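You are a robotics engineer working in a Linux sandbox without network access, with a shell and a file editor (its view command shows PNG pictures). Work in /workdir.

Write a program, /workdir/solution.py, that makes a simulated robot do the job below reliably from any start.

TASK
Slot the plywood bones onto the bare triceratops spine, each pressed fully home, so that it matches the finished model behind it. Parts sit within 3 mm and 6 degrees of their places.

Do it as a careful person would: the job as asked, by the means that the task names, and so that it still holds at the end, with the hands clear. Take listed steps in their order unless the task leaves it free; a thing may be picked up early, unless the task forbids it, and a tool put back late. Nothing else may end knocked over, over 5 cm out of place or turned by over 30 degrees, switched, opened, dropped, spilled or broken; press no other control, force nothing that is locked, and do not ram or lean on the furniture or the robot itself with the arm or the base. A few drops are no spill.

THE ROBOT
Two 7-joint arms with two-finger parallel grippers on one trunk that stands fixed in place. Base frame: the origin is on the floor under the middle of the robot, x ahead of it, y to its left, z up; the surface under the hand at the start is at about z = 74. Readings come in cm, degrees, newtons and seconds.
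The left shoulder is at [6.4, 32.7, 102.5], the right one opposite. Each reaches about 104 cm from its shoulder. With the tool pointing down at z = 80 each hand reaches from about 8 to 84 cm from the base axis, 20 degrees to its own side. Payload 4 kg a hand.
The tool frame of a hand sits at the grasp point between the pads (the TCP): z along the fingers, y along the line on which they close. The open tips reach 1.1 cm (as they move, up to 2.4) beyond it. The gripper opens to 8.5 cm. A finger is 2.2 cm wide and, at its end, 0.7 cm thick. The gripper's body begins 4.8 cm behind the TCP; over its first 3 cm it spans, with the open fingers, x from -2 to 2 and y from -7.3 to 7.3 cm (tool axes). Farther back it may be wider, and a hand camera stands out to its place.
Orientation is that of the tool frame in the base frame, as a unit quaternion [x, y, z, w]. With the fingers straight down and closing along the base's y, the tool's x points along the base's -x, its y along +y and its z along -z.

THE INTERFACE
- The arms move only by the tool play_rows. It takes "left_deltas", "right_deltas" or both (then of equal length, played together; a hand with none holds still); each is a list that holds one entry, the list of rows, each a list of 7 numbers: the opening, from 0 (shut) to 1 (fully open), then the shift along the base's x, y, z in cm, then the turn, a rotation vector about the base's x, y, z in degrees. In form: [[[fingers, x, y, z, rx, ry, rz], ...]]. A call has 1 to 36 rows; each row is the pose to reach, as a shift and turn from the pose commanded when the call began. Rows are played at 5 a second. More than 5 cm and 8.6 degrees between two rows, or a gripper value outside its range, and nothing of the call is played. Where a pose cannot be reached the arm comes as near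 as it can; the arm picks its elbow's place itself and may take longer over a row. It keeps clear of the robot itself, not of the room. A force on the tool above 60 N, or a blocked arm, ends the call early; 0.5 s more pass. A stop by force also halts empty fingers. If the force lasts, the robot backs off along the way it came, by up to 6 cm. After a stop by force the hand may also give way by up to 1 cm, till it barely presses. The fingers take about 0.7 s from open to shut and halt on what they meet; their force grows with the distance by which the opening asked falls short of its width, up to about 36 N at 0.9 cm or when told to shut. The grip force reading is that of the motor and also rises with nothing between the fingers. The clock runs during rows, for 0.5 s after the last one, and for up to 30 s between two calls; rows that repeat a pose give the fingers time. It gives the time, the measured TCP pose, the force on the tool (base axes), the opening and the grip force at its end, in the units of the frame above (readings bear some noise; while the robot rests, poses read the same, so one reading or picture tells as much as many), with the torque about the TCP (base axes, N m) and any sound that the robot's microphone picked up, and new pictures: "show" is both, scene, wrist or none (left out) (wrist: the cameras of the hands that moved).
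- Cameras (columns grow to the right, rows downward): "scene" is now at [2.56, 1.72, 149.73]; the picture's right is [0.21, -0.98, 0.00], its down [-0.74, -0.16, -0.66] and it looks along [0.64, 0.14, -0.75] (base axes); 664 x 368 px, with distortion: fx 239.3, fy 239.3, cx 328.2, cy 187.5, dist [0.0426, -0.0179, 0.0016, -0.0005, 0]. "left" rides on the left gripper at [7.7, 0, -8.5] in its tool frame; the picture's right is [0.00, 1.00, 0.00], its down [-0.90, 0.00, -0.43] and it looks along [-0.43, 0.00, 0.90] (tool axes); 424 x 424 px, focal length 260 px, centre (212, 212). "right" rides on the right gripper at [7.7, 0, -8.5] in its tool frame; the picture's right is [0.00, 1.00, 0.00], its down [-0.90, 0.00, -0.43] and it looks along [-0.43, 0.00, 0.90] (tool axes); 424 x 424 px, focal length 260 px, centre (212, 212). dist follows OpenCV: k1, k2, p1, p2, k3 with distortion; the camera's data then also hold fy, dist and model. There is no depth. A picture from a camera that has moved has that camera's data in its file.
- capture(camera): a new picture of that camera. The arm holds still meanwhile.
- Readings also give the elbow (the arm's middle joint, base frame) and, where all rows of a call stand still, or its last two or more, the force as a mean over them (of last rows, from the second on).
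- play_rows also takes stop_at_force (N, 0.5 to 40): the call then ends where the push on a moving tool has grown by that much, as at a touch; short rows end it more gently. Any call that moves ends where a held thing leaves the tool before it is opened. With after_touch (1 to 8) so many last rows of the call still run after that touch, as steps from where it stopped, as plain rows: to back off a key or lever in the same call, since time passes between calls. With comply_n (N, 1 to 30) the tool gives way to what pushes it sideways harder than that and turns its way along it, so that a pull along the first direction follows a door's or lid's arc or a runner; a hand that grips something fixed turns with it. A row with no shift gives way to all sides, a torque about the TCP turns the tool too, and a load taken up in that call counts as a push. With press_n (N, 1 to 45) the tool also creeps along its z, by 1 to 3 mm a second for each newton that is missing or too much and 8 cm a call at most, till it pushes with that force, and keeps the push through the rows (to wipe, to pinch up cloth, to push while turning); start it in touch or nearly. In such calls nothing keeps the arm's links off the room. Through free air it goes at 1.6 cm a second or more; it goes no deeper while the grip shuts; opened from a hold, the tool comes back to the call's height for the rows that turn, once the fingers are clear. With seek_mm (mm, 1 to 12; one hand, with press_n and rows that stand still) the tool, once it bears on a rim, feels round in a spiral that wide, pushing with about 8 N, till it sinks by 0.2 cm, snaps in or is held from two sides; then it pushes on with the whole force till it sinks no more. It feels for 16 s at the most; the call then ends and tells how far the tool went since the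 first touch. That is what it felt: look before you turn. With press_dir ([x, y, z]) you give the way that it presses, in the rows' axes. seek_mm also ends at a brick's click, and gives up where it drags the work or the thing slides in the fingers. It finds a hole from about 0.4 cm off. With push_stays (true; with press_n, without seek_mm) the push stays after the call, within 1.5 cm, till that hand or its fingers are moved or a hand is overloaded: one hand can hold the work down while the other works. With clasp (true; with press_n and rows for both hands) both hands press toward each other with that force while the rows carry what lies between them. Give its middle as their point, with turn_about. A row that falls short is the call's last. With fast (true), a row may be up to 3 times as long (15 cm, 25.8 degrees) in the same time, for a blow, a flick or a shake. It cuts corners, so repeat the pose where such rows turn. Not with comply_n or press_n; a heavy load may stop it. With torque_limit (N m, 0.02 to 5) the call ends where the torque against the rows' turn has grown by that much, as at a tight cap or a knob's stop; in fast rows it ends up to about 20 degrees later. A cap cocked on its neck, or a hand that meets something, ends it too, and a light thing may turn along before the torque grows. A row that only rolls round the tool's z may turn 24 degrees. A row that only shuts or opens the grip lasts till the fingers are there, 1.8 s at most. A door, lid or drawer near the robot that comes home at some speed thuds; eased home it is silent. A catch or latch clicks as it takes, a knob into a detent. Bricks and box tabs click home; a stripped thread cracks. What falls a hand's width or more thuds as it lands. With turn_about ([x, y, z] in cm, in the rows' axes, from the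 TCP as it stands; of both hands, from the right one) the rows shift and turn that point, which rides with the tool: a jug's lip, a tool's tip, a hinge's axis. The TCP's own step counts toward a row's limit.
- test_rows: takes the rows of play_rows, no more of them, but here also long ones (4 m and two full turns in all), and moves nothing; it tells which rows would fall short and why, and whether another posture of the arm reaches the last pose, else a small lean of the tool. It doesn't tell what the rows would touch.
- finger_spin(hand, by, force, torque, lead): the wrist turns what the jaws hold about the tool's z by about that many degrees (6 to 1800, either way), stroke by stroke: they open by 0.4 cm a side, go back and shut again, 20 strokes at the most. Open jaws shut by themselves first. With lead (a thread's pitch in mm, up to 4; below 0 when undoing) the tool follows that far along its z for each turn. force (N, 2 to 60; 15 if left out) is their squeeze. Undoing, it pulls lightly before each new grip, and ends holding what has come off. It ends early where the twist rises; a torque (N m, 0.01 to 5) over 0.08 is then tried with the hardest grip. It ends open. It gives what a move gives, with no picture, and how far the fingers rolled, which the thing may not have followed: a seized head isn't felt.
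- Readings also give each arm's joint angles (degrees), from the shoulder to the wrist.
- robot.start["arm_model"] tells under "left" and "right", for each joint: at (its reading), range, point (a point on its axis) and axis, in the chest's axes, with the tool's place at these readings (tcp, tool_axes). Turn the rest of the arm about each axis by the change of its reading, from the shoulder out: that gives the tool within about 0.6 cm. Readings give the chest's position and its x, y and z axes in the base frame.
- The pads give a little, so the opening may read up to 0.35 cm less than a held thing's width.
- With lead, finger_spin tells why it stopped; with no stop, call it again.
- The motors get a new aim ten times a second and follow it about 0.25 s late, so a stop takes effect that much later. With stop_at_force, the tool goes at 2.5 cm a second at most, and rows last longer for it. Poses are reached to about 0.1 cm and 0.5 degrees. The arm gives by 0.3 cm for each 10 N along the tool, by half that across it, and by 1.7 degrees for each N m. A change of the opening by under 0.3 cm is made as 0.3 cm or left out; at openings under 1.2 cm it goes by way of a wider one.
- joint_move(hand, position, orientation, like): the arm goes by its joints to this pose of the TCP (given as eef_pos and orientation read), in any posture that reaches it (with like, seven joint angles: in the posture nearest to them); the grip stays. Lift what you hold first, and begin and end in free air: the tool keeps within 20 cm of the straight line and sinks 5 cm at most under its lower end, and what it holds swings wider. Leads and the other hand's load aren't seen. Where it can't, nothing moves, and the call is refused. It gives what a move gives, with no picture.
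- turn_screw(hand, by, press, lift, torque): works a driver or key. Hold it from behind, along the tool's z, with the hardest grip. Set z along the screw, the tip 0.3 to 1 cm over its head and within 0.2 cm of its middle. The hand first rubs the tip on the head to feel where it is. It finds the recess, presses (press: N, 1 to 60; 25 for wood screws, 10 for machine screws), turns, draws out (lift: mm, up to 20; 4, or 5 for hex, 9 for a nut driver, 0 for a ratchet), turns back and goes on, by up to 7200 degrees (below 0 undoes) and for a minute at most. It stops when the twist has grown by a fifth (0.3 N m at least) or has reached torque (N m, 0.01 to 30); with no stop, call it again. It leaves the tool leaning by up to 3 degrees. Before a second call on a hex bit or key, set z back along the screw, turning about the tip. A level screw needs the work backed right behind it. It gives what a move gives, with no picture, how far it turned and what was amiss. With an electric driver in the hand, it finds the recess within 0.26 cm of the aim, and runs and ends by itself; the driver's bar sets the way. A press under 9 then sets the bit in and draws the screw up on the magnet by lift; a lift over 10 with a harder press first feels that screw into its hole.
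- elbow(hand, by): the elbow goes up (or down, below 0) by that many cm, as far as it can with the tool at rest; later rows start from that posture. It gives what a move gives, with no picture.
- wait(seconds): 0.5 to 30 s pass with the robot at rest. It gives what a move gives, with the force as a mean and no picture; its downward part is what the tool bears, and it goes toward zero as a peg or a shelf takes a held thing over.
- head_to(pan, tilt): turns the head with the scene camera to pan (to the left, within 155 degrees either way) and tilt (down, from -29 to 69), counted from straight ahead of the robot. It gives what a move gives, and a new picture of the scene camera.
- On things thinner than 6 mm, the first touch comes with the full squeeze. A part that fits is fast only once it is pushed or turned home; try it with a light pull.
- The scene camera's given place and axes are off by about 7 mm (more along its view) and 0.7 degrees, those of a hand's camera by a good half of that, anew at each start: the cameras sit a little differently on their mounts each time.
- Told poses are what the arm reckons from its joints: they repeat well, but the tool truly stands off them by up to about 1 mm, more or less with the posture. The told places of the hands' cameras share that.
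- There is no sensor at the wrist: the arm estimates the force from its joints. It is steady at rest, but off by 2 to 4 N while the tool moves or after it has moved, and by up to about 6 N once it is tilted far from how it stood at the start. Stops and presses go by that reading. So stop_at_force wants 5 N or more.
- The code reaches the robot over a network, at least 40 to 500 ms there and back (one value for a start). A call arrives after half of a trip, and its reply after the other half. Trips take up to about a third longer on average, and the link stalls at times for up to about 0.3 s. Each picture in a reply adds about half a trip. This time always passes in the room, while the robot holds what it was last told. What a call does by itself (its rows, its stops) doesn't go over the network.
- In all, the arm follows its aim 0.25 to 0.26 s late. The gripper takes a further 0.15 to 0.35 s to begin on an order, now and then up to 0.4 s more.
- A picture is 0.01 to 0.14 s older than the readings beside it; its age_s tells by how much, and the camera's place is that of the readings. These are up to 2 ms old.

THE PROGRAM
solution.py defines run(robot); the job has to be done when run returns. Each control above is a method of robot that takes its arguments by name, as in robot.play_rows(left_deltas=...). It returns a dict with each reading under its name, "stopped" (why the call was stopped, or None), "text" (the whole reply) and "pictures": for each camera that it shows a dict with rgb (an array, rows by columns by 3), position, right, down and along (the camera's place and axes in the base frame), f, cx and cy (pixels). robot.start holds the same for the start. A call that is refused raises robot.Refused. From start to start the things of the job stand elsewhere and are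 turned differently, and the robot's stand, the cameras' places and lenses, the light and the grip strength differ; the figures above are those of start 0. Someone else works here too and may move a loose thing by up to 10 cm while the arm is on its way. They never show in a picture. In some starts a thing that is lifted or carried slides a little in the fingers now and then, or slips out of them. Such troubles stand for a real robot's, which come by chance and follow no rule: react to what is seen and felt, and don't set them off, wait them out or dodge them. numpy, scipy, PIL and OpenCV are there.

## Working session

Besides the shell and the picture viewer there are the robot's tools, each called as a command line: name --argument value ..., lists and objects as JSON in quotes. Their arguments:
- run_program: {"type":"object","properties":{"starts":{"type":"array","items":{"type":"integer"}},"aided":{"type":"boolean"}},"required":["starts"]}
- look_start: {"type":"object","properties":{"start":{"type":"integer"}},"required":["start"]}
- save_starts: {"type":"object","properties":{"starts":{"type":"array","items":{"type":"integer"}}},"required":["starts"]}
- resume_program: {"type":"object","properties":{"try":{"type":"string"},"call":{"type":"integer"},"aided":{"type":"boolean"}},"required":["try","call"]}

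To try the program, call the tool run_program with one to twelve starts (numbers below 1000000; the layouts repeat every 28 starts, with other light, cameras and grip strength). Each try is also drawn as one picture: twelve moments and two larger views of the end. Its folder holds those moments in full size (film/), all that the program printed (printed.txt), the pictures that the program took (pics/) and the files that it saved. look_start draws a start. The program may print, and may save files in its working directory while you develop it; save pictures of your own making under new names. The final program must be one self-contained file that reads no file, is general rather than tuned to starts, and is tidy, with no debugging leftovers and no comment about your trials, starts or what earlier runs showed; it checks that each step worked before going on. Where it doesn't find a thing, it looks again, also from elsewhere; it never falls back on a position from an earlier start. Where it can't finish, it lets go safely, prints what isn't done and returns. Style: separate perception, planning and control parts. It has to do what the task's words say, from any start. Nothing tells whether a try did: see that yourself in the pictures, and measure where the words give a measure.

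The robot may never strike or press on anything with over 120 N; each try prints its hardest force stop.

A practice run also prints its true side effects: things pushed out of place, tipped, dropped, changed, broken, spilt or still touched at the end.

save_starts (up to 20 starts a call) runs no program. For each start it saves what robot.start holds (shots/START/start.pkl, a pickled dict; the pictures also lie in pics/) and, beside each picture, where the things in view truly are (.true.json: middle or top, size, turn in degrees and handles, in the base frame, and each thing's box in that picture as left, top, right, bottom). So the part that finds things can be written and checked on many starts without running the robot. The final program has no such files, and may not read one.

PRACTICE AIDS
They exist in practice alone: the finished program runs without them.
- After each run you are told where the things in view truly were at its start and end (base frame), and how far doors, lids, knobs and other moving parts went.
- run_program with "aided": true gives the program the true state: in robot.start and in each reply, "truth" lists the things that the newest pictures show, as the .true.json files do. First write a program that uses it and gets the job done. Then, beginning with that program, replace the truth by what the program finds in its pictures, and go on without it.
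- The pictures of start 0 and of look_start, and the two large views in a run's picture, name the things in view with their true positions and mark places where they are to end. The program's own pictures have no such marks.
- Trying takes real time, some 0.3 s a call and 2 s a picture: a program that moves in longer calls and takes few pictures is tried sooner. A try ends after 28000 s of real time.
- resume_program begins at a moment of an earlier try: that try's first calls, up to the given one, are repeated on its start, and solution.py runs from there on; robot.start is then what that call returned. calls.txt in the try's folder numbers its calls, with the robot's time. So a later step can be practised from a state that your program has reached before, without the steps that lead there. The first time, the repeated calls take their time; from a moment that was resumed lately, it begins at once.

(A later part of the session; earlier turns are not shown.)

```bash
cd /workdir && cat src/00_head.py src/10_geometry.py src/20_kit.py src/25_hand.py
```

```text
"""Slots the plywood bones of a triceratops kit onto its spine, as the finished model shows them.

Lengths are in cm, angles in degrees and forces in newtons. Poses are 4 x 4 matrices.
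"""
import copy
import functools
import itertools
import operator

import cv2
import numpy as np
from scipy.ndimage import gaussian_filter, map_coordinates
from scipy.spatial import ConvexHull, cKDTree
from scipy.spatial.transform import Rotation

HANDS = ("left", "right")
UP = np.array([0.0, 0.0, 1.0])
by_first = operator.itemgetter(0)


class Trouble(Exception):
    """Something did not work; it may on another attempt."""


class Stuck(Trouble):
    """Something did not work, and another attempt would not help for now."""
# ======================================================================================
# Geometry
# ======================================================================================

def pose(position=(0, 0, 0), axes=None, yaw=0.0):
    result = np.eye(4)
    result[:3, :3] = turn(UP * yaw) if axes is None else axes
    result[:3, 3] = position
    return result


def turn(vector):
    return cv2.Rodrigues(np.radians(np.asarray(vector, float)))[0]


def turn_vector(axes):
    return Rotation.from_matrix(axes).as_rotvec(degrees=True)


def inverse(frame):
    return pose(-frame[:3, :3].T @ frame[:3, 3], frame[:3, :3].T)


def transform(frame, points):
    return np.asarray(points, float) @ frame[:3, :3].T + frame[:3, 3]


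def shifted(frame, shift):
    return pose(frame[:3, 3] + shift, frame[:3, :3])


def turned_about(frame, vector, pivot):
    axes = turn(vector)
    return pose(pivot - axes @ pivot, axes) @ frame


def deviation(a, b):
    """Shift and rotation vector that lead from pose a to pose b, in the axes of a."""
    step = inverse(a) @ b
    return np.r_[step[:3, 3], turn_vector(step[:3, :3])]


def separation(a, b):
    """Distance and angle between two poses."""
    step = deviation(a, b)
    return np.linalg.norm(step[:3]), np.linalg.norm(step[3:])


def unit(vector):
    return vector / max(np.linalg.norm(vector), 1e-9)


def wrapped(angle):
    return (angle + 180) % 360 - 180


def bearing(vector):
    return np.degrees(np.arctan2(vector[1], vector[0]))


class Link:
    """One pose in a chain of poses; a fit may adjust it."""

    def __init__(self, value=None):
        self.pose = np.eye(4) if value is None else np.array(value, float)


def composed(chain):
    result = np.eye(4)
    for link in chain:
        result = result @ link.pose
    return result


DOT_SPACING = 0.15


class Plate:
    """An outline in the x-z plane with a thickness along y."""

    def __init__(self, outline, thickness, colour, rim="rim"):
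        corners = np.array(outline, float)
        following = np.roll(corners, -1, 0)
        if np.sum(corners[:, 0] * following[:, 1] - corners[:, 1] * following[:, 0]) < 0:
            corners = corners[::-1]
        self.outline, self.thickness, self.colour, self.rim = corners, thickness, colour, rim
        sides = np.roll(corners, -1, 0) - corners
        lengths = np.linalg.norm(sides, axis=1)
        count = len(corners)
        first, second = np.arange(count), (np.arange(count) + 1) % count
        self.points = np.vstack([np.insert(corners, 1, y, 1) for y in (-thickness / 2, thickness / 2)])
        self.quads = np.c_[first, second, second + count, first + count]
        self.normals = np.vstack([np.c_[sides[:, 1], 0 * lengths, -sides[:, 0]] / lengths[:, None],
                                  [0, -1, 0], [0, 1, 0]])
        self.anchors = np.r_[first, 0, count]
        self.low, self.high = self.points.min(0), self.points.max(0)
        self.middle = (self.low + self.high) / 2
        spacing = 0.25 if thickness < 1 else 0.7
        self.border = np.vstack([np.linspace(a, a + side, int(length / spacing) + 1, endpoint=False)
                                 for a, side, length in zip(corners, sides, lengths)])
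        levels = np.linspace(-thickness / 2, thickness / 2, int(thickness / spacing) + 2)
        face = self.inner_points(2 * spacing)
        self.cloud = np.vstack([np.insert(self.border, 1, y, 1) for y in levels]
                               + [np.insert(face, 1, y, 1) for y in levels[[0, -1]]])

    def dots(self):
        """A fine grid over the plate's middle plane."""
        return np.insert(np.array([p for p in self.grid(DOT_SPACING) if self.depth(p) > 0]), 1, 0, 1)

    def depth_map(self):
        xs, zs = (np.arange(self.low[i] - 1, self.high[i] + 1, 0.1) for i in (0, 2))
        return np.array([[self.depth((x, z)) for z in zs] for x in xs])

    def distances(self, points):
        """How far points lie outside the plate; exact within a centimetre of it."""
        cells = np.round((points[..., ::2] - self.low[::2] + 1) / 0.1).astype(int).clip(0, np.array(self.depth_map.shape) - 1)
        return np.maximum(-self.depth_map[cells[..., 0], cells[..., 1]], np.abs(points[..., 1]) - self.thickness / 2)

    def depth(self, point):
        """How far a point (x, z) lies inside the outline."""
        return cv2.pointPolygonTest(self.outline.astype(np.float32), (float(point[0]), float(point[1])), True)

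    def grid(self, spacing, margin=0.0):
        xs, zs = (np.arange(self.low[i] - margin + spacing / 2, self.high[i] + margin, spacing) for i in (0, 2))
        return np.array(list(itertools.product(xs, zs))).reshape(-1, 2)

    def inner_points(self, spacing):
        return np.array([p for p in self.grid(spacing) if self.depth(p) > 0.1]).reshape(-1, 2)


def block(length, width, height, colour):
    return Plate([(-length / 2, 0), (length / 2, 0), (length / 2, height), (-length / 2, height)],
                 width, colour, colour)


def mirrored(half):
    """A whole outline from the half that runs from the middle line back to it."""
    return half + [(-x, z) for x, z in half[-2:0:-1]]
# ======================================================================================
# The kit: shapes of its pieces, how they stand in their holders and how they join
# ======================================================================================

TABLE_HEIGHT = 74.0
PLINTH_HEIGHT = 9.0
PLY = 0.6
HOLDER_FLOOR = 0.7
HOLDER_DEPTH = 1.1
JOINT_OVERLAP = 2.3


def bone(slot_top, flank, colour):
    """A symmetric bone: the slot at its middle, one flank, and the tab on top."""
    slot = [(0, slot_top + 0.05), (0.33, slot_top + 0.05), (0.33, slot_top - 0.77), (0.48, slot_top - 1.03)]
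    tab = [(0.78, slot_top + 1.72), (0.69, slot_top + 3.12), (0, slot_top + 3.31)]
    return Plate(mirrored(slot + flank + tab), PLY, colour)


GIRDLE = [(1.24, 0.93), (2.21, 0.02), (4.5, 0.02), (4.5, 2.0), (3.95, 2.0), (3.83, 1.7), (3.83, 0.99),
          (3.18, 0.99), (3.18, 1.72), (3.05, 2.0), (2.6, 2.0)]
SHAPES = {
    "hip bone": bone(2.0, GIRDLE + [(1.89, 3.43)], "brown"),
    "shoulder bone": bone(2.0, GIRDLE + [(1.26, 3.45)], "yellow"),
    "short rib": bone(2.2, [(0.85, 1.29), (1.16, 1.53), (1.41, 1.36), (1.45, 0.89), (1.32, 0.44), (1.1, 0.18),
                            (1.21, 0), (1.67, 0), (2.02, 0.5), (2.26, 1.26), (2.23, 2.2), (2.01, 2.91),
                            (1.51, 3.46)], "pale"),
    "middle rib": bone(3.6, [(0.88, 2.72), (1.46, 2.93), (1.72, 2.72), (1.86, 1.97), (1.8, 0.99), (1.52, 0.16),
                             (1.62, 0), (2.08, 0), (2.35, 0.7), (2.62, 1.65), (2.66, 2.7), (2.6, 3.5),
                             (2.36, 4.22), (1.93, 4.67)], "pale"),
    "long rib": bone(5.2, [(0.99, 4.36), (1.62, 4.53), (1.94, 4.31), (2.12, 3.5), (2.15, 1.99), (2.02, 0.87),
                           (1.81, 0.18), (1.92, 0), (2.38, 0), (2.64, 0.9), (2.89, 2.18), (2.97, 3.77),
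                           (2.89, 4.93), (2.61, 5.76), (2.19, 6.22)], "pale"),
    "frill": Plate(mirrored([(0, 1.15), (0.33, 1.15), (0.33, 0.27), (0.46, 0), (1.38, 0), (2.58, 1.28), (2.49, 2.18),
                             (2.98, 2.9), (2.5, 3.61), (2.59, 4.5), (1.82, 4.87), (1.51, 5.66), (0.67, 5.61),
                             (0, 6.08)]), PLY, "orange"),
    "foreleg": Plate([(-2.25, 6.09), (-1.43, 5.96), (-1.27, 6.23), (-1.27, 7.2), (-0.61, 7.2), (-0.61, 6.22),
                      (-0.5, 6.0), (-0.29, 5.97), (-0.43, 3.31), (-0.06, 1.32), (-0.34, 0), (2.27, 0), (2.16, 0.51),
                      (1.1, 1.01), (1.04, 3.38), (1.44, 5.76), (1.25, 7.24), (1.03, 8.18), (0.5, 8.87),
                      (-0.36, 9.15), (-1.22, 9.04), (-1.91, 8.53), (-2.29, 7.71)], PLY, "blue"),
    "hind leg": Plate([(2.35, 6.41), (2.45, 7.88), (2.17, 8.83), (1.44, 9.48), (0.32, 9.82), (-0.88, 9.6),
                       (-1.65, 9.05), (-2.08, 8.13), (-2.34, 6.26), (-1.95, 3.53), (-2.35, 1.04), (-2.49, -0.05),
                       (0.39, -0.05), (0.36, 0.35), (-0.91, 0.86), (-0.3, 3.62), (0.33, 6.36), (0.44, 6.36),
                       (0.55, 6.62), (0.55, 7.67), (1.22, 7.67), (1.22, 6.6), (1.35, 6.32)], PLY, "green"),
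}
RIBS = ("short rib", "middle rib", "long rib")

# Where (x, z) each piece meets the floor of the slot that takes it, and those floors.
SLOT_ENDS = {"hip bone": (0, 2.0), "shoulder bone": (0, 2.0), "short rib": (0, 2.2), "middle rib": (0, 3.6),
             "long rib": (0, 5.2), "frill": (0, 1.1), "foreleg": (-0.94, 7.17), "hind leg": (0.89, 7.64)}
SPINE_SLOTS = [(-7.0, 11.48), (-4.2, 11.57), (-1.4, 11.56), (1.4, 11.27), (4.2, 10.98), (7.6, 10.19)]
LEG_SLOT = (3.5, 1.05)
CARRIERS = {"hind leg": ("hip bone", 0), "foreleg": ("shoulder bone", 4)}


def spine_outline():
    back = np.array([(-16.3, 7.96), (-12.6, 10.32), (-10.53, 11.59), (-9.09, 12.3), (-7.5, 12.58), (-5.51, 12.72),
                     (-2.75, 12.79), (0, 12.66), (2.76, 12.33), (5.93, 11.75), (8.1, 11.34)])
    corners = [tuple(p) for p in back if min(abs(p[0] - x) for x, _ in SPINE_SLOTS) > 0.55]
    for (x, floor), side in itertools.product(SPINE_SLOTS, (-1, 1)):
        top = np.interp(x + side * 0.48, *back.T)
        corners += [(x + side * 0.48, top), (x + side * 0.321, top - 0.27), (x + side * 0.32, floor - 0.02)]
    head = [(9.63, 11.48), (10.31, 11.88), (13.05, 13.56), (13.17, 13.47), (11.02, 10.96), (12.63, 9.97),
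            (13.85, 11.1), (13.74, 9.35), (14.94, 8.15), (14.83, 6.94), (13.89, 7.65), (12.35, 7.65), (13.91, 6.98),
            (13.42, 6.45), (10.19, 6.95), (9.05, 8.3), (8.23, 8.83)]
    belly = [(5.36, 9.47), (2.67, 9.92), (-0.08, 10.26), (-2.57, 10.39), (-5.59, 10.29), (-8.07, 10.08),
             (-10.16, 9.64), (-12.58, 8.71), (-16.27, 7.52)]
    return sorted(corners) + head + belly


BASE_OFFSET = -0.5
POST = block(0.44, 0.44, 7.4, "brown")
STAND = [(block(30, 14, 2.6, "wood"), (BASE_OFFSET, 0, 0)), (Plate(spine_outline(), PLY, "pale"), (0, 0, 0)),
         (POST, (-5.6, 0, 2.6)), (POST, (2.8, 0, 2.6))]
BOARDS = {"bone holder": [(block(19, 11.6, 1.8, "wood"), (0, 0, 0))],
          "leg holder": [(block(16, 7.8, 1.8, "wood"), (0, 0, 0))],
          "spine": STAND, "finished model": STAND}
STOCK = {"bone holder": [("hip bone", 4.0, 4.4), ("shoulder bone", 4.0, 0), ("frill", 4.5, -4.4),
                         ("long rib", -5.5, 4.4), ("middle rib", -4.8, 0), ("short rib", -4.8, -4.4)],
         "leg holder": [("hind leg", 4, 2.5), ("hind leg", -4, 2.5), ("foreleg", 4, -2.5), ("foreleg", -4, -2.5)]}


def slot_end(kind):
    x, z = SLOT_ENDS[kind]
    return np.array([x, 0, z], float)


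def seat_on_spine(kind, slot):
    """The pose, in the spine's frame, of a bone that is home in that slot."""
    x, floor = SPINE_SLOTS[slot]
    return pose((x, 0, floor), yaw=90) @ pose(-slot_end(kind))


def seat_of_leg(kind, side):
    """The pose, in the spine's frame, of a leg that is home on that side."""
    carrier = seat_on_spine(*CARRIERS[kind])
    return pose(transform(carrier, (side * LEG_SLOT[0], 0, LEG_SLOT[1])) - slot_end(kind))


def seats(ribs):
    """Every piece's kind and seat, in an order that leaves the fingers room."""
    return ([(kind, seat_on_spine(kind, slot)) for kind, slot in CARRIERS.values()]
            + [(kind, seat_of_leg(kind, side)) for kind in CARRIERS for side in (1, -1)]
            + [(kind, seat_on_spine(kind, slot)) for kind, slot in [*zip(ribs, (1, 2, 3)), ("frill", 5)]])


def equivalents(kind, frame):
    """The poses in which a piece looks the same as at this one."""
    return [frame] if kind in CARRIERS else [frame, frame @ pose(yaw=180)]


class Body:
    """A plate that hangs on a chain of links."""

    def __init__(self, plate, chain):
        self.plate, self.chain = plate, chain

    @property
    def pose(self):
        return composed(self.chain)

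    @property
    def middle(self):
        return transform(self.pose, self.plate.middle)

    def distances(self, points):
        """How far points lie outside the box around the plate."""
        local = transform(inverse(self.pose), points)
        return np.maximum(self.plate.low - local, local - self.plate.high).max(-1)


class Piece(Body):
    """A bone or leg. Its last link is its pose in whatever carries it."""

    def __init__(self, kind, carrier, frame):
        super().__init__(SHAPES[kind], [])
        self.kind, self.link, self.carrier, self.seat = kind, Link(), None, None
        self.first_place = Body(self.plate, [carrier.link, Link(frame)])
        self.put(carrier, frame)

    def put(self, carrier, frame):
        self.carrier, self.link.pose = carrier, np.array(frame)
        self.chain = [carrier.link, self.link]

    def pass_to(self, carrier):
        """Leaves the piece where it is, with another carrier and no plan for its seat."""
        self.put(carrier, inverse(carrier.link.pose) @ self.pose)
        self.seat = None


class Board:
    """A holder, a stand or the table, with what is fixed to it. origin is where it belongs."""

    def __init__(self, name, height=TABLE_HEIGHT):
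        self.name, self.height, self.link = name, height, Link()
        self.found, self.origin, self.not_at = False, None, []
        self.fixed = [Body(plate, [self.link, Link(pose(at))]) for plate, at in BOARDS.get(name, [])]

    def level(self):
        now = self.link.pose
        self.link.pose = pose((now[0, 3], now[1, 3], self.height), yaw=bearing(now[:, 0]))


class World:
    """What the robot believes to be where. A lost piece is carried by nowhere, at its last known pose."""

    def __init__(self):
        self.table, self.nowhere, self.table_top = Board("table"), Board("nowhere"), None
        self.table.found = True
        self.holders = [Board(name) for name in STOCK]
        self.spine = Board("spine")
        self.model = Board("finished model", TABLE_HEIGHT + PLINTH_HEIGHT)
        self.boards = [*self.holders, self.spine, self.model]
        self.plinth = Body(block(29, 37, PLINTH_HEIGHT, "grey"),
                           [self.model.link, Link(pose((BASE_OFFSET, 0, -PLINTH_HEIGHT), yaw=115))])
        self.pieces = [Piece(kind, holder, pose((x, y, HOLDER_FLOOR)))
                       for holder in self.holders for kind, x, y in STOCK[holder.name]]
        self.dress_model(RIBS)

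    def dress_model(self, ribs):
        self.model.fixed[len(STAND):] = [Piece(kind, self.model, seat) for kind, seat in seats(ribs)]

    def inside_table(self, points):
        """How far points lie within the edges of the table."""
        sides = ConvexHull(self.table_top).equations
        return -(points[..., :2] @ sides[:, :2].T + sides[:, 2]).max(-1)

    def ground(self):
        """The solid blocks on the table."""
        return [self.plinth] + [board.fixed[0] for board in self.boards]

    def above_ground(self, points):
        """How far points lie outside the table and the blocks on it."""
        return np.min([points[..., 2] - TABLE_HEIGHT] + [body.distances(points) for body in self.ground()], 0)

    def on(self, carrier):
        return [piece for piece in self.pieces if piece.carrier is carrier]

    def group(self, board):
        return board.fixed + self.on(board)

    def bodies(self):
        fixed = [body for board in self.boards if board.found for body in board.fixed]
        return [self.plinth] * self.model.found + fixed + [piece for piece in self.pieces if piece.carrier.found]
# ======================================================================================
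# The hand's shape
# ======================================================================================

FULL_GAP = 8.5
CAMERA_PLACE = np.array([7.68, 0, -8.45])
CAMERA_AXES = turn((0, -25.47, 0)) @ turn((0, 0, 90))
CAMERA = pose(CAMERA_PLACE, CAMERA_AXES)


def tip_reach(gap):
    """How far the fingertips stand out beyond the TCP."""
    return np.sqrt(5.715 ** 2 - (gap / 2 - 0.49) ** 2) - 3.27


class HandShape:
    """The gripper at some opening, as prisms along the tool's x."""

    def __init__(self, gap):
        pad, tip = gap / 2, tip_reach(gap)
        knuckle = np.interp(gap, (0, FULL_GAP), (6.1, 6.9)), np.interp(gap, (0, FULL_GAP), (-6.3, -8.9))

        def box(y0, y1, z0, z1):
            return [(y0, z0), (y1, z0), (y1, z1), (y0, z1)]

        finger = [(1.1, box(pad, pad + 0.7, tip - 3.8, tip)),
                  (1.0, box(pad + 0.1, pad + 1.3, tip - 4.4, tip - 0.6)),
                  (1.4, [(pad + 0.1, tip - 5.2), (pad + 3.1, tip - 5.8), (pad + 2.9, tip - 4.5), (pad + 0.1, tip - 3.8)]),
                  (1.4, [(pad + 1.5, tip - 5.6), (knuckle[0] - 1.2, knuckle[1] - 1.2), knuckle, (pad + 3.0, tip - 4.6)]),
                  (1.9, [(0.6, -8.0), (2.0, -8.0), (pad + 1.5, tip - 5.3), (pad + 0.1, tip - 5.3)])]
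        prisms = [(-w, w, [(side * y, z) for y, z in corners][::side]) for w, corners in finger for side in (1, -1)]
        prisms += [(-2.0, 2.0, box(-knuckle[0], knuckle[0], -9.5, knuckle[1])), (-2.0, 2.0, box(-3.2, 3.2, -9, -5.7))]
        self.seen_by_own_camera = len(prisms)
        prisms += [(-3.8, 3.8, box(-4.3, 4.3, -14, -7.8)), (-4.6, 4.6, box(-4.6, 4.6, -31, -14)),
                   (-5.4, 10.2, box(-2.3, 2.3, -12.2, -7.4)), (0, 8.2, box(-5, 5, -17.5, -12.5))]
        self.corners = np.array([[(x, y, z) for x in (x0, x1) for y, z in profile] for x0, x1, profile in prisms])
        profiles = self.corners[:, :4]
        sides = np.cross(np.roll(profiles, -1, 1) - profiles, (1, 0, 0))
        ends = np.broadcast_to([(-1.0, 0, 0), (1.0, 0, 0)], (len(prisms), 2, 3))
        self.normals = np.concatenate([sides / np.linalg.norm(sides, axis=2, keepdims=True), ends], 1)
        self.offsets = (self.normals * self.corners[:, [0, 1, 2, 3, 0, 4]]).sum(2)

    def cloud(self):
        """Points along the edges."""
        pairs = [pair for i in range(4) for pair in ((i, (i + 1) % 4), (i + 4, (i + 1) % 4 + 4), (i, i + 4))]
        return np.vstack([np.linspace(a, b, int(np.linalg.norm(b - a) / (0.5 - 0.08 * min(a[2], b[2], 0))) + 2)
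                          for corners in self.corners for a, b in corners[pairs]])

    def clearance(self, tool, points):
        """The least distance from the hand at this pose to the points."""
        local = transform(inverse(tool), points).reshape(-1, 3)
        local = local[(local[:, 2] < 6) & (np.abs(local[:, 1]) < 11) & (np.abs(local[:, 0] - 2.5) < 11)]
        if not len(local):
            return 3.0
        beyond = (local @ self.normals.reshape(-1, 3).T).reshape(len(local), -1, 6) - self.offsets
        return min(beyond.max(2).min(), 3.0)

    def lowest(self, tool):
        return transform(tool, self.corners)[..., 2].min()


def hand_shape(gap):
    return HAND_SHAPES(round(max(float(gap), PLY), 1))


HAND_SHAPES = functools.cache(HandShape)
```

```bash
cd /workdir && cat src/30_perception.py src/35_estimation.py
```

```text
# ======================================================================================
# Perception: draw the kit as it is believed to stand and compare that with pictures
# ======================================================================================

FINE = 3
FACES = 5
TOP_FACE, FLAT_FACE = 2, 4
WIDE_STEPS = (12, 9, 6, 4, 3, 2, 2)
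NARROW_STEPS = (4, 3, 2, 2)
# Each colour as (log red/green, log blue/green), counted from the colour of the table.
TINTS = {"grey": (0, 0), "wood": (0.23, -0.35), "rim": (0.35, -0.45), "brown": (0.4, -0.45), "pale": (0.04, -0.19),
         "yellow": (0.22, -1.0), "orange": (0.5, -0.72), "green": (-0.38, -0.6), "blue": (-0.52, 0.44)}


def camera_pose(picture):
    axes = np.array([picture["right"], picture["down"], picture["along"]]).T
    return pose(picture["position"], Rotation.from_matrix(axes).as_matrix())


class View:
    """A picture, the camera that took it, and a mask of the pixels that count.

    The camera's pose is the told one, then the error of its mount, then this view's own error.
    """

    def __init__(self, picture, mount):
        self.focal = float(picture["f"])
        self.centre = np.array([picture["cx"], picture["cy"]]) - 0.5
        rgb = np.asarray(picture["rgb"])
        if picture.get("dist") is not None:
            lens = np.array([[self.focal, 0, self.centre[0]], [0, picture.get("fy", self.focal), self.centre[1]],
                             [0, 0, 1]])
            plain = lens.copy()
            plain[1, 1] = self.focal
            rgb = cv2.undistort(rgb, lens, np.asarray(picture["dist"], float), None, plain)
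        self.rgb = rgb.astype(np.float32)
        self.slack = Link()
        self.chain = [Link(camera_pose(picture)), mount, self.slack]
        self.mask = np.zeros(rgb.shape[:2], np.uint8)
        self.mask[4:-4, 4:-4] = 1

    @property
    def pose(self):
        return composed(self.chain)

    def project(self, points):
        seen = transform(inverse(self.pose), points)
        return seen[..., :2] / np.maximum(seen[..., 2:], 1e-3) * self.focal + self.centre

    def sample(self, image, points):
        at = self.project(points).clip(-1e4, 1e4).astype(np.float32)
        return cv2.remap(image, at[..., 0], at[..., 1], cv2.INTER_LINEAR)

    def shows(self, point):
        at = self.project(point)
        return bool(np.all((at > 15) & (at < np.array(self.mask.shape[::-1]) - 15))
                    and self.around(point, 3).mask.mean() > 0.3)

    def hide(self, solids, margin):
        """Masks convex solids, each given by its corners."""
        covered = np.zeros_like(self.mask)
        for corners in solids:
            if transform(inverse(self.pose), corners)[:, 2].min() > 0.5:
                cv2.fillConvexPoly(covered, cv2.convexHull(self.project(corners).astype(np.int32)), 1)
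        self.mask[cv2.dilate(covered, np.ones((2 * margin + 1,) * 2, np.uint8)) > 0] = 0

    def around(self, point, radius):
        """The part of the view that shows a ball."""
        part, middle = copy.copy(self), self.project(point)
        reach = radius * self.focal / np.linalg.norm(point - self.pose[:3, 3]) + 12
        size = np.array(self.mask.shape[::-1])
        (x0, y0), (x1, y1) = np.clip(middle - reach, 0, size - 20).astype(int), np.clip(middle + reach, 20, size).astype(int)
        part.rgb, part.centre = self.rgb[y0:y1, x0:x1].copy(), self.centre - (x0, y0)
        part.mask = np.pad(self.mask[y0 + 4:y1 - 4, x0 + 4:x1 - 4], 4)
        return part

    def shade(self):
        """Each pixel as (log red/green, log blue/green, log brightness), counted from the table's."""
        logs = np.log(cv2.GaussianBlur(self.rgb, (0, 0), 0.8) + 3)
        shade = np.dstack([logs[..., [0, 2]] - logs[..., [1]], logs[..., 1]])
        area = np.stack(np.broadcast_arrays(np.arange(38.0, 88)[:, None], np.arange(-50.0, 50), TABLE_HEIGHT), -1)
        table = self.sample(shade, area)[self.sample(self.mask.astype(np.float32), area) > 0.99]
        if len(table) < 30:
            table = shade.reshape(-1, 3)
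        warmth = table[:, 0] - table[:, 1]
        return shade - np.median(table[warmth <= np.quantile(warmth, 0.5)], 0)

    def likeness(self, colour):
        """How much each pixel looks like that colour: 1 or -1, and 0 where masked."""
        aim, tint = np.array(TINTS[colour], np.float32), self.shade[..., :2]
        strength = np.clip(tint @ aim / max(aim @ aim, 1e-6), 0.65, 1.4)
        miss = np.linalg.norm(tint - strength[..., None] * aim, axis=2) / (0.09 + 0.09 * np.linalg.norm(aim))
        alike = 1 / (1 + miss ** 4)
        if colour == "pale":
            alike *= np.clip(self.shade[..., 2] / 0.2 + 0.5, 0, 1)
        return ((2 * alike - 1) * self.mask).astype(np.float32)


def render(view, bodies):
    """Which face of which body shows at each fine pixel (0 for none), and 1 / its depth."""
    size = np.array(view.rgb.shape[1::-1]) * FINE
    nearness, labels = np.zeros(size[::-1], np.float32), np.zeros(size[::-1], np.uint8)
    focal, centre, to_camera = view.focal * FINE, (view.centre + 0.5) * FINE - 0.5, inverse(view.pose)
    for index, body in enumerate(bodies):
        plate, frame = body.plate, to_camera @ body.pose
        points = transform(frame, plate.points)
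        if points[:, 2].min() < 1:
            continue
        pixels = points[:, :2] / points[:, 2:] * focal + centre
        low = np.maximum(np.floor(pixels.min(0)), 0).astype(int)
        high = np.minimum(np.ceil(pixels.max(0)) + 1, size).astype(int)
        if (high <= low).any():
            continue
        count, normals = len(plate.quads), plate.normals @ frame[:3, :3].T
        offsets = (normals * points[plate.anchors]).sum(1)
        faces = np.full((high - low)[::-1], count + 2, np.uint8)
        corners = np.round((pixels - low) * 16).astype(np.int32)
        for face in np.argsort(-np.linalg.norm(points[plate.quads].mean(1), axis=1)):
            if offsets[face] < 0:
                cv2.fillConvexPoly(faces, corners[plate.quads[face]], int(face), 8, 4)
        for side in (0, 1):
            if offsets[count + side] < 0:
                cv2.fillPoly(faces, [corners[side * count:(side + 1) * count]], count + side, 8, 4)

        def per_face(values, dtype=np.float32):
            return cv2.LUT(faces, np.resize(np.append(values, 0), 256).astype(dtype))

        planes, near = normals / np.minimum(offsets, -1e-3)[:, None], 1 / points[:, 2]
        x, y = (((np.arange(low[i], high[i]) - centre[i]) / focal).astype(np.float32) for i in (0, 1))
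        here = np.clip(per_face(planes[:, 0]) * x + per_face(planes[:, 1]) * y[:, None] + per_face(planes[:, 2]),
                       per_face(np.r_[near[plate.quads].min(1), [near.min()] * 2]),
                       per_face(np.r_[near[plate.quads].max(1), [near.max()] * 2]))
        kinds = np.r_[np.arange(count) * (plate.colour == "wood"), FLAT_FACE, FLAT_FACE]
        window = np.s_[low[1]:high[1], low[0]:high[0]]
        in_front = here > nearness[window]
        np.copyto(nearness[window], here, where=in_front)
        np.copyto(labels[window], per_face(kinds + 1 + FACES * index, np.uint8), where=in_front)
    return labels, nearness


def paint(view, bodies, labels, span):
    """The rendered faces in the colours that the picture has there.

    While the poses are rough, narrow faces take their colour from the boards' tops instead.
    """
    height, width = view.mask.shape
    painted = np.zeros_like(view.rgb)
    tops = [FACES * index + 1 + TOP_FACE for index, body in enumerate(bodies) if body.plate.colour == "wood"]
    on_top = np.isin(labels[1::FINE, 1::FINE], tops) & (view.mask > 0)
    wood = np.median(view.rgb[on_top], 0) if on_top.sum() > 50 else np.array([200.0, 150.0, 90.0])
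    for label in np.flatnonzero(np.bincount(labels[::FINE, ::FINE].ravel())):
        area = cv2.compare(labels, int(label), cv2.CMP_EQ)
        x, y, w, h = cv2.boundingRect(area)
        x0, y0 = max(x // FINE - 3, 0), max(y // FINE - 3, 0)
        x1, y1 = min((x + w) // FINE + 4, width), min((y + h) // FINE + 4, height)
        cover = cv2.resize(area[y0 * FINE:y1 * FINE, x0 * FINE:x1 * FINE], (x1 - x0, y1 - y0),
                           interpolation=cv2.INTER_AREA)
        cover = cv2.GaussianBlur(cover.astype(np.float32) / 255, (0, 0), 0.7)[..., None]
        window = np.s_[y0:y1, x0:x1]
        is_board = label and bodies[(label - 1) // FACES].plate.colour == "wood"
        if span > 20 and is_board and label not in tops:
            colour = wood * 0.75
        elif span > 20 and not is_board and label % FACES:
            colour = wood * (0.6, 0.48, 0.45)
        else:
            weight = cover ** 8 * view.mask[window][..., None] + 1e-9
            weighted = view.rgb[window] * weight
            mean = weighted.sum((0, 1)) / weight.sum()
            colour = (cv2.blur(weighted, (span, span)) + 0.02 * mean) / (cv2.blur(weight, (span, span)) + 0.02)[..., None]
        painted[window] += cover * colour
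    return painted


class Edges:
    """Points on the edges of one body, and where one view shows each along its normal."""

    def __init__(self, view, body, points, normals, aims, weights):
        self.view, self.body, self.normals, self.aims, self.weights = view, body, normals, aims, weights
        self.points = transform(inverse(body.pose), points)

    def misses(self):
        return (self.view.project(transform(self.body.pose, self.points)) * self.normals).sum(1) - self.aims

    def agreement(self):
        return self.weights * np.exp(-(self.misses() / 0.9) ** 2)

    def gradients(self, columns):
        """How the misses change with the links that have a place among the columns."""
        points, camera = transform(self.body.pose, self.points), self.view.pose
        seen = transform(inverse(camera), points)
        slope = np.c_[self.normals, -(self.normals * seen[:, :2] / seen[:, 2:]).sum(1)] * self.view.focal / seen[:, 2:]
        slope = slope @ camera[:3, :3].T
        result = np.zeros((len(points), len(columns), 6))
        for sign, chain in ((1, self.body.chain), (-1, self.view.chain)):
            for depth, link in enumerate(chain):
                if link in columns:
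                    frame = composed(chain[:depth + 1])
                    twist = np.radians(np.cross(points - frame[:3, 3], slope))
                    result[:, columns[link]] += sign * np.c_[slope @ frame[:3, :3], twist @ frame[:3, :3]]
        return result.reshape(len(points), -1)


def match(view, bodies, reach):
    """Looks for each drawn edge in the picture, up to that many pixels to either side."""
    labels, nearness = render(view, bodies)
    drawn = paint(view, bodies, labels, 6 * reach + 1)
    coarse, square = labels[1::FINE, 1::FINE], np.ones((3, 3), np.uint8)
    gx, gy = (cv2.Sobel(drawn, cv2.CV_32F, *order) / 8 for order in ((1, 0), (0, 1)))
    xx, xy, yy = (gx * gx).sum(2), (gx * gy).sum(2), (gy * gy).sum(2)
    steepness = np.sqrt(xx + yy)
    ys, xs = np.nonzero((cv2.dilate(coarse, square) != cv2.erode(coarse, square)) & (view.mask > 0) & (steepness > 3))
    if len(xs) < 10:
        return []
    angle = 0.5 * np.arctan2(2 * xy[ys, xs], (xx - yy)[ys, xs])
    pixels, normals = np.c_[xs, ys], np.c_[np.cos(angle), np.sin(angle)]

    def across(image, offsets):
        at = (pixels[:, None] + normals[:, None] * np.asarray(offsets)[:, None]).astype(np.float32)
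        return cv2.remap(image, at[..., 0], at[..., 1], cv2.INTER_LINEAR, borderMode=cv2.BORDER_REPLICATE)

    before, at_edge, after = across(steepness, (-1, 0, 1)).T
    crest = (at_edge >= before) & (at_edge > after)
    if not crest.any():
        return []
    pixels, normals = pixels[crest], normals[crest]
    stride, half = max(0.5, reach / 6), 5
    steps = round(reach / stride)
    soft = [cv2.GaussianBlur(image, (0, 0), stride) if stride > 0.5 else image for image in (drawn, view.rgb)]
    wanted = across(soft[0], np.arange(-half, half + 1) * stride)
    wanted -= wanted.mean(1, keepdims=True)
    seen = across(soft[1], np.arange(-half - steps, half + steps + 1) * stride)
    seen = np.lib.stride_tricks.sliding_window_view(seen, 2 * half + 1, axis=1)
    seen = seen - seen.mean(-1, keepdims=True)
    wanted_power, seen_power = (wanted ** 2).sum((1, 2))[:, None] + 1, (seen ** 2).sum((2, 3)) + 1
    gain = np.clip(np.sqrt(seen_power / wanted_power), 0.6, 1.7)
    scores = 2 * np.einsum("nsck,nkc->ns", seen, wanted) / (seen_power / gain + wanted_power * gain)
    rows, best = np.arange(len(scores)), scores.argmax(1)
    within = (best > 0) & (best < 2 * steps)
    best = best.clip(1, 2 * steps - 1)
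    left, peak, right = (scores[rows, best + i] for i in (-1, 0, 1))
    shifts = stride * (best - steps + np.clip(0.5 * (right - left) / np.maximum(2 * peak - left - right, 1e-6), -0.5, 0.5))
    power = np.minimum(wanted_power[:, 0], seen_power[rows, best])
    weights = within * np.clip((peak - 0.7) / 0.25, 0, 1) * power / (power + 2000)

    around = np.array(list(itertools.product(range(-4, 5, 2), repeat=2)))
    fine = (pixels[:, None] * FINE + 1 + around).clip(0, np.array(labels.shape[::-1]) - 1)
    nearest = fine[rows, nearness[fine[..., 1], fine[..., 0]].argmax(1)]
    owners = (labels[nearest[:, 1], nearest[:, 0]].astype(int) - 1) // FACES
    depths = 1 / np.maximum(nearness[nearest[:, 1], nearest[:, 0]], 1e-3)
    points = transform(view.pose, np.c_[(pixels - view.centre) / view.focal, np.ones(len(rows))] * depths[:, None])
    aims = (pixels * normals).sum(1) + shifts
    return [Edges(view, body, *(values[owners == index] for values in (points, normals, aims, weights)))
            for index, body in enumerate(bodies) if (owners == index).any()]


def fit(scenes, freedom, reaches):
    """Adjusts links so that the bodies of each (view, bodies) lie on their edges in the picture.

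    freedom gives for each link how far it may be off: three shifts and three turns.
    """
    columns = {link: index for index, link in enumerate(freedom)}
    before = [link.pose.copy() for link in freedom]
    firmness = 1 / np.concatenate([np.maximum(spread, 1e-3) for spread in freedom.values()]) ** 2
    found = []
    for reach in reaches:
        found = [edges for view, bodies in scenes for edges in match(view, bodies, reach)]
        for _ in range(4):
            normal = np.diag(firmness)
            pull = np.concatenate([deviation(old, link.pose) for old, link in zip(before, freedom)]) * firmness
            for edges in found:
                misses, gradients = edges.misses(), edges.gradients(columns)
                weights = 0.1 * edges.weights / (1 + (misses / (0.25 * reach)) ** 2) ** 2
                normal += gradients.T @ (gradients * weights[:, None])
                pull += gradients.T @ (weights * misses)
            for link, step in zip(freedom, -np.linalg.solve(normal, pull).reshape(-1, 6)):
                link.pose = link.pose @ pose(step[:3], turn(step[3:]))
    return found


def support(found, bodies, view=None):
    """The share of these bodies' edges that the pictures bear out."""
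    values = [edges.agreement() for edges in found if edges.body in bodies and view in (None, edges.view)]
    return sum(value.sum() for value in values) / (sum(len(value) for value in values) + 15)


def colour_samples(bodies, frame):
    """Points that should show a certain colour, as (point in that frame, colour, weight)."""
    groups = {"wood": [], "surround": [], "ply": []}
    for body in bodies:
        plate, to_frame = body.plate, inverse(frame) @ body.pose
        if plate.colour == "wood":
            length, width, height = plate.high
            for x, y in itertools.product(np.linspace(0.7 - length, length - 0.7, 9), np.linspace(0.7 - width, width - 0.7, 5)):
                groups["wood"].append((transform(to_frame, (x, y, height)), "wood"))
            for share, side in itertools.product(np.linspace(-1, 1, 9), (-1, 1)):
                for x, y in ((share * length, side * (width + 1.8)), (side * (length + 1.8), share * width)):
                    groups["surround"].append((transform(to_frame, (x, y, height / 2)), "grey"))
        elif plate is not POST:
            groups["ply"] += [(transform(to_frame, (x, 0, z)), plate.colour) for x, z in plate.inner_points(1.1)]
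    groups = [group for group in groups.values() if group]
    return [(point, colour, 1 / len(group) / len(groups)) for group in groups for point, colour in group]


def search(view, samples, height, low, high, step, count=1):
    """The level poses within an area that best explain the colours, as (score, pose)."""
    pad = int(max(np.linalg.norm(point[:2]) for point, _, _ in samples) / step) + 2
    xs, ys = (np.arange(-pad, (high[i] - low[i]) / step + pad + 1) * step + low[i] for i in (0, 1))
    shape = len(xs) - 2 * pad, len(ys) - 2 * pad
    keys = [(round(point[2] / step) * step, colour) for point, colour, _ in samples]
    maps = {colour: view.likeness(colour) for colour in {colour for _, colour in keys}}
    layers = {(z, colour): view.sample(maps[colour], np.stack(np.broadcast_arrays(xs[:, None], ys, height + z), -1))
              for z, colour in set(keys)}
    points, yaws = np.array([point for point, _, _ in samples]), np.arange(0, 360, 5)
    scores = np.zeros((len(yaws), *shape), np.float32)
    for score, yaw in zip(scores, yaws):
        cells = np.round(transform(pose(yaw=yaw), points)[:, :2] / step).astype(int) + pad
        for (i, j), key, (_, _, weight) in zip(cells, keys, samples):
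            score += weight * layers[key][i:i + shape[0], j:j + shape[1]]
    results, apart = [], int(3 / step)
    for _ in range(count):
        k, i, j = np.unravel_index(scores.argmax(), scores.shape)
        results.append((float(scores[k, i, j]), pose((xs[i + pad], ys[j + pad], height), yaw=yaws[k])))
        scores[np.abs(wrapped(yaws - yaws[k])) < 40, max(i - apart, 0):i + apart + 1, max(j - apart, 0):j + apart + 1] = -1
    return results


SURE, FAIR = 0.5, 0.38
STANDING = (2, 2, 0.06, 0.1, 0.1, 5)
MOUNT_PLAY = (0.4, 0.4, 0.7, 0.5, 0.5, 0.5)
ARM_PLAY = (0.04, 0.04, 0.04, 0.07, 0.07, 0.07)
PAIR_PLAY = (0.12, 0.12, 0.12, 0.15, 0.15, 0.15)
GRIP_PLAY = (0.6, 0.08, 0.6, 0.5, 8, 0.5)
SEAT_PLAY = (0.05, 0.05, 0.05, 0.7, 0.7, 0.7)
LOOSE_PLAY = (1, 1, 1, 15, 15, 15)
# How a piece may have slid between the pads: along its x and z, and about its normal.
SLIDES = ((0, 0, 0), (0, -1, 0), (0, 0, 14), (0, 0, -14), (1.2, 0, 0), (-1.2, 0, 0))


def best_fit(scenes, freedom, guesses, rate, reaches=WIDE_STEPS):
    """Fits from one guess ({link: pose}) after another and keeps the best fit, if it is a fair one."""
    for view, _ in scenes:
        view.slack.pose = np.eye(4)
    before = {link: link.pose for link in freedom}
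    best, kept = FAIR, before
    for guess in guesses:
        for link in freedom:
            link.pose = guess.get(link, before[link])
        rating = rate(fit(scenes, freedom, reaches))
        if rating > best:
            best, kept = rating, {link: link.pose for link in freedom}
        for link in freedom:
            link.pose = kept[link]
        if best > SURE:
            break
    return kept is not before


def board_support(found, group, view=None):
    """A board counts as seen only if both its wood and its plywood are."""
    plywood = support(found, group[1:], view) if len(group) > 1 else 1
    return np.sqrt(support(found, group[:1], view) * plywood)


def table_outline(view):
    """The corners (x, y) of the table's top, from a picture of all of it."""
    xs, ys = np.arange(10.0, 135), np.arange(-95.0, 96)
    grid = np.stack(np.broadcast_arrays(xs[:, None], ys, TABLE_HEIGHT), -1)
    plain = (view.sample(view.likeness("grey"), grid) > 0) & (np.abs(view.sample(view.shade[..., 2], grid)) < 0.55)
    _, parts = cv2.connectedComponents(cv2.morphologyEx(plain.astype(np.uint8), cv2.MORPH_OPEN, np.ones((5, 5))))
    middle = parts[30:75, 60:130]
    rows, columns = np.nonzero(parts == np.bincount(middle[middle > 0], minlength=1).argmax())
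    return cv2.convexHull(np.c_[xs[rows], ys[columns]].astype(np.float32))[:, 0]


def can_stand(world, board, place):
    """Whether a pose is on the table, clear of the other boards, and not yet ruled out."""
    if any(separation(place, old)[0] < 6 for old in board.not_at):
        return False
    core = transform(place, 0.8 * board.fixed[0].plate.cloud * (1, 1, 0) + UP)
    return board is world.model or (world.inside_table(place[:3, 3]) > 7 and all(
        other.fixed[0].distances(core).min() > 0 for other in world.boards if other.found))


def survey(world, view, least):
    """Finds roughly where the boards stand, in a picture of the whole table. least is the lowest score that counts."""
    if world.table_top is None:
        world.table_top = table_outline(view)
    low, high = world.table_top.min(0), world.table_top.max(0)
    for board in [world.spine, *world.holders, world.model]:
        group = world.group(board)
        if not board.found:
            area = ((high[0] - 40, low[1] + 9), high + (5, -9)) if board is world.model else (low + 7, (88, high[1] - 9))
            for score, place in search(view, colour_samples(group, board.link.pose), board.height, *area, 1.0, 25):
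                if score > least and can_stand(world, board, place):
                    board.link.pose, board.found = place, True
                    break
        if board.found:
            view.hide([transform(body.pose, body.plate.points) for body in group], 1)


def board_guesses(world, board, view):
    """Where a board was, and then where the colours suggest that it is now."""
    was = board.link.pose
    samples = colour_samples(world.group(board), was)
    yield {board.link: was}
    for _, place in search(view, samples, board.height, was[:2, 3] - 13, was[:2, 3] + 13, 0.5, 3):
        yield {board.link: place}
        if board not in world.holders:
            yield {board.link: place @ pose((2 * BASE_OFFSET, 0, 0), yaw=180)}


def locate(world, board, view, play):
    """Measures where a board stands, if the view shows it."""
    group = world.group(board)
    board.level()
    was = board.link.pose
    seen = best_fit([(view, group)], {board.link: STANDING, view.slack: play}, board_guesses(world, board, view),
                    lambda found: board_support(found, group))
    if seen and (board.origin is None or separation(was, board.link.pose)[0] > 2):
        board.origin = board.link.pose
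    return seen


def calibrate(world, mount, sightings):
    """Measures a camera's mount from (view, board) pairs in which the boards stood still."""
    scenes = [(view, world.group(board)) for view, board in sightings]
    freedom = {mount: MOUNT_PLAY, **{board.link: STANDING for _, board in sightings},
               **{view.slack: ARM_PLAY for view, _ in sightings}}
    return best_fit(scenes, freedom, [{}], lambda found: min(board_support(found, group, view) for view, group in scenes))


def rib_evidence(world, view):
    """For each order of the ribs, how well the finished model in this view bears it out."""
    evidence = {}
    for ribs in itertools.permutations(RIBS):
        world.dress_model(ribs)
        found = match(view, world.model.fixed, 2)
        evidence[ribs] = sum((edges.agreement() - 0.4).sum() for edges in found)
    return evidence


def gauge(world, piece, own, other):
    """Measures the spine and a piece held over it, with the holding hand's camera and the other's."""
    spine, mounted = world.group(world.spine), world.on(world.spine)
    world.spine.level()
    for bone in mounted:
        bone.link.pose = bone.seat
    freedom = {world.spine.link: STANDING, piece.link: GRIP_PLAY, other.slack: PAIR_PLAY,
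               **{bone.link: SEAT_PLAY for bone in mounted}}
    guesses = [{piece.link: piece.link.pose @ pose((x, 0, z), turn((0, angle, 0)))} for x, z, angle in SLIDES]
    return best_fit([(view, spine + [piece]) for view in (own, other)], freedom, guesses,
                    lambda found: min(board_support(found, spine), 1.2 * support(found, [piece])))


def gauge_held(world, piece, views, by_faces):
    """Measures how a piece lies in a hand. The first view is that hand's own."""
    freedom = {piece.link: GRIP_PLAY if by_faces else LOOSE_PLAY, **{view.slack: PAIR_PLAY for view in views[1:]}}
    guesses = [{piece.link: piece.link.pose @ pose((x, 0, z), turn((0, angle, 0)))} for x, z, angle in SLIDES]
    return best_fit([(view.around(piece.middle, 8), world.bodies()) for view in views], freedom, guesses,
                    lambda found: support(found, [piece]))


def gauge_seated(world, piece, view):
    """Measures how a released piece sits on the spine."""
    spine = world.group(world.spine)
    freedom = {world.spine.link: STANDING, piece.link: (0.1, 0.1, 0.6, 1, 4, 1), view.slack: PAIR_PLAY}
    guesses = [{piece.link: shifted(piece.link.pose, UP * height)} for height in (0, 1.2)]
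    return best_fit([(view, spine)], freedom, guesses,
                    lambda found: min(board_support(found, spine), 1.2 * support(found, [piece])))
```

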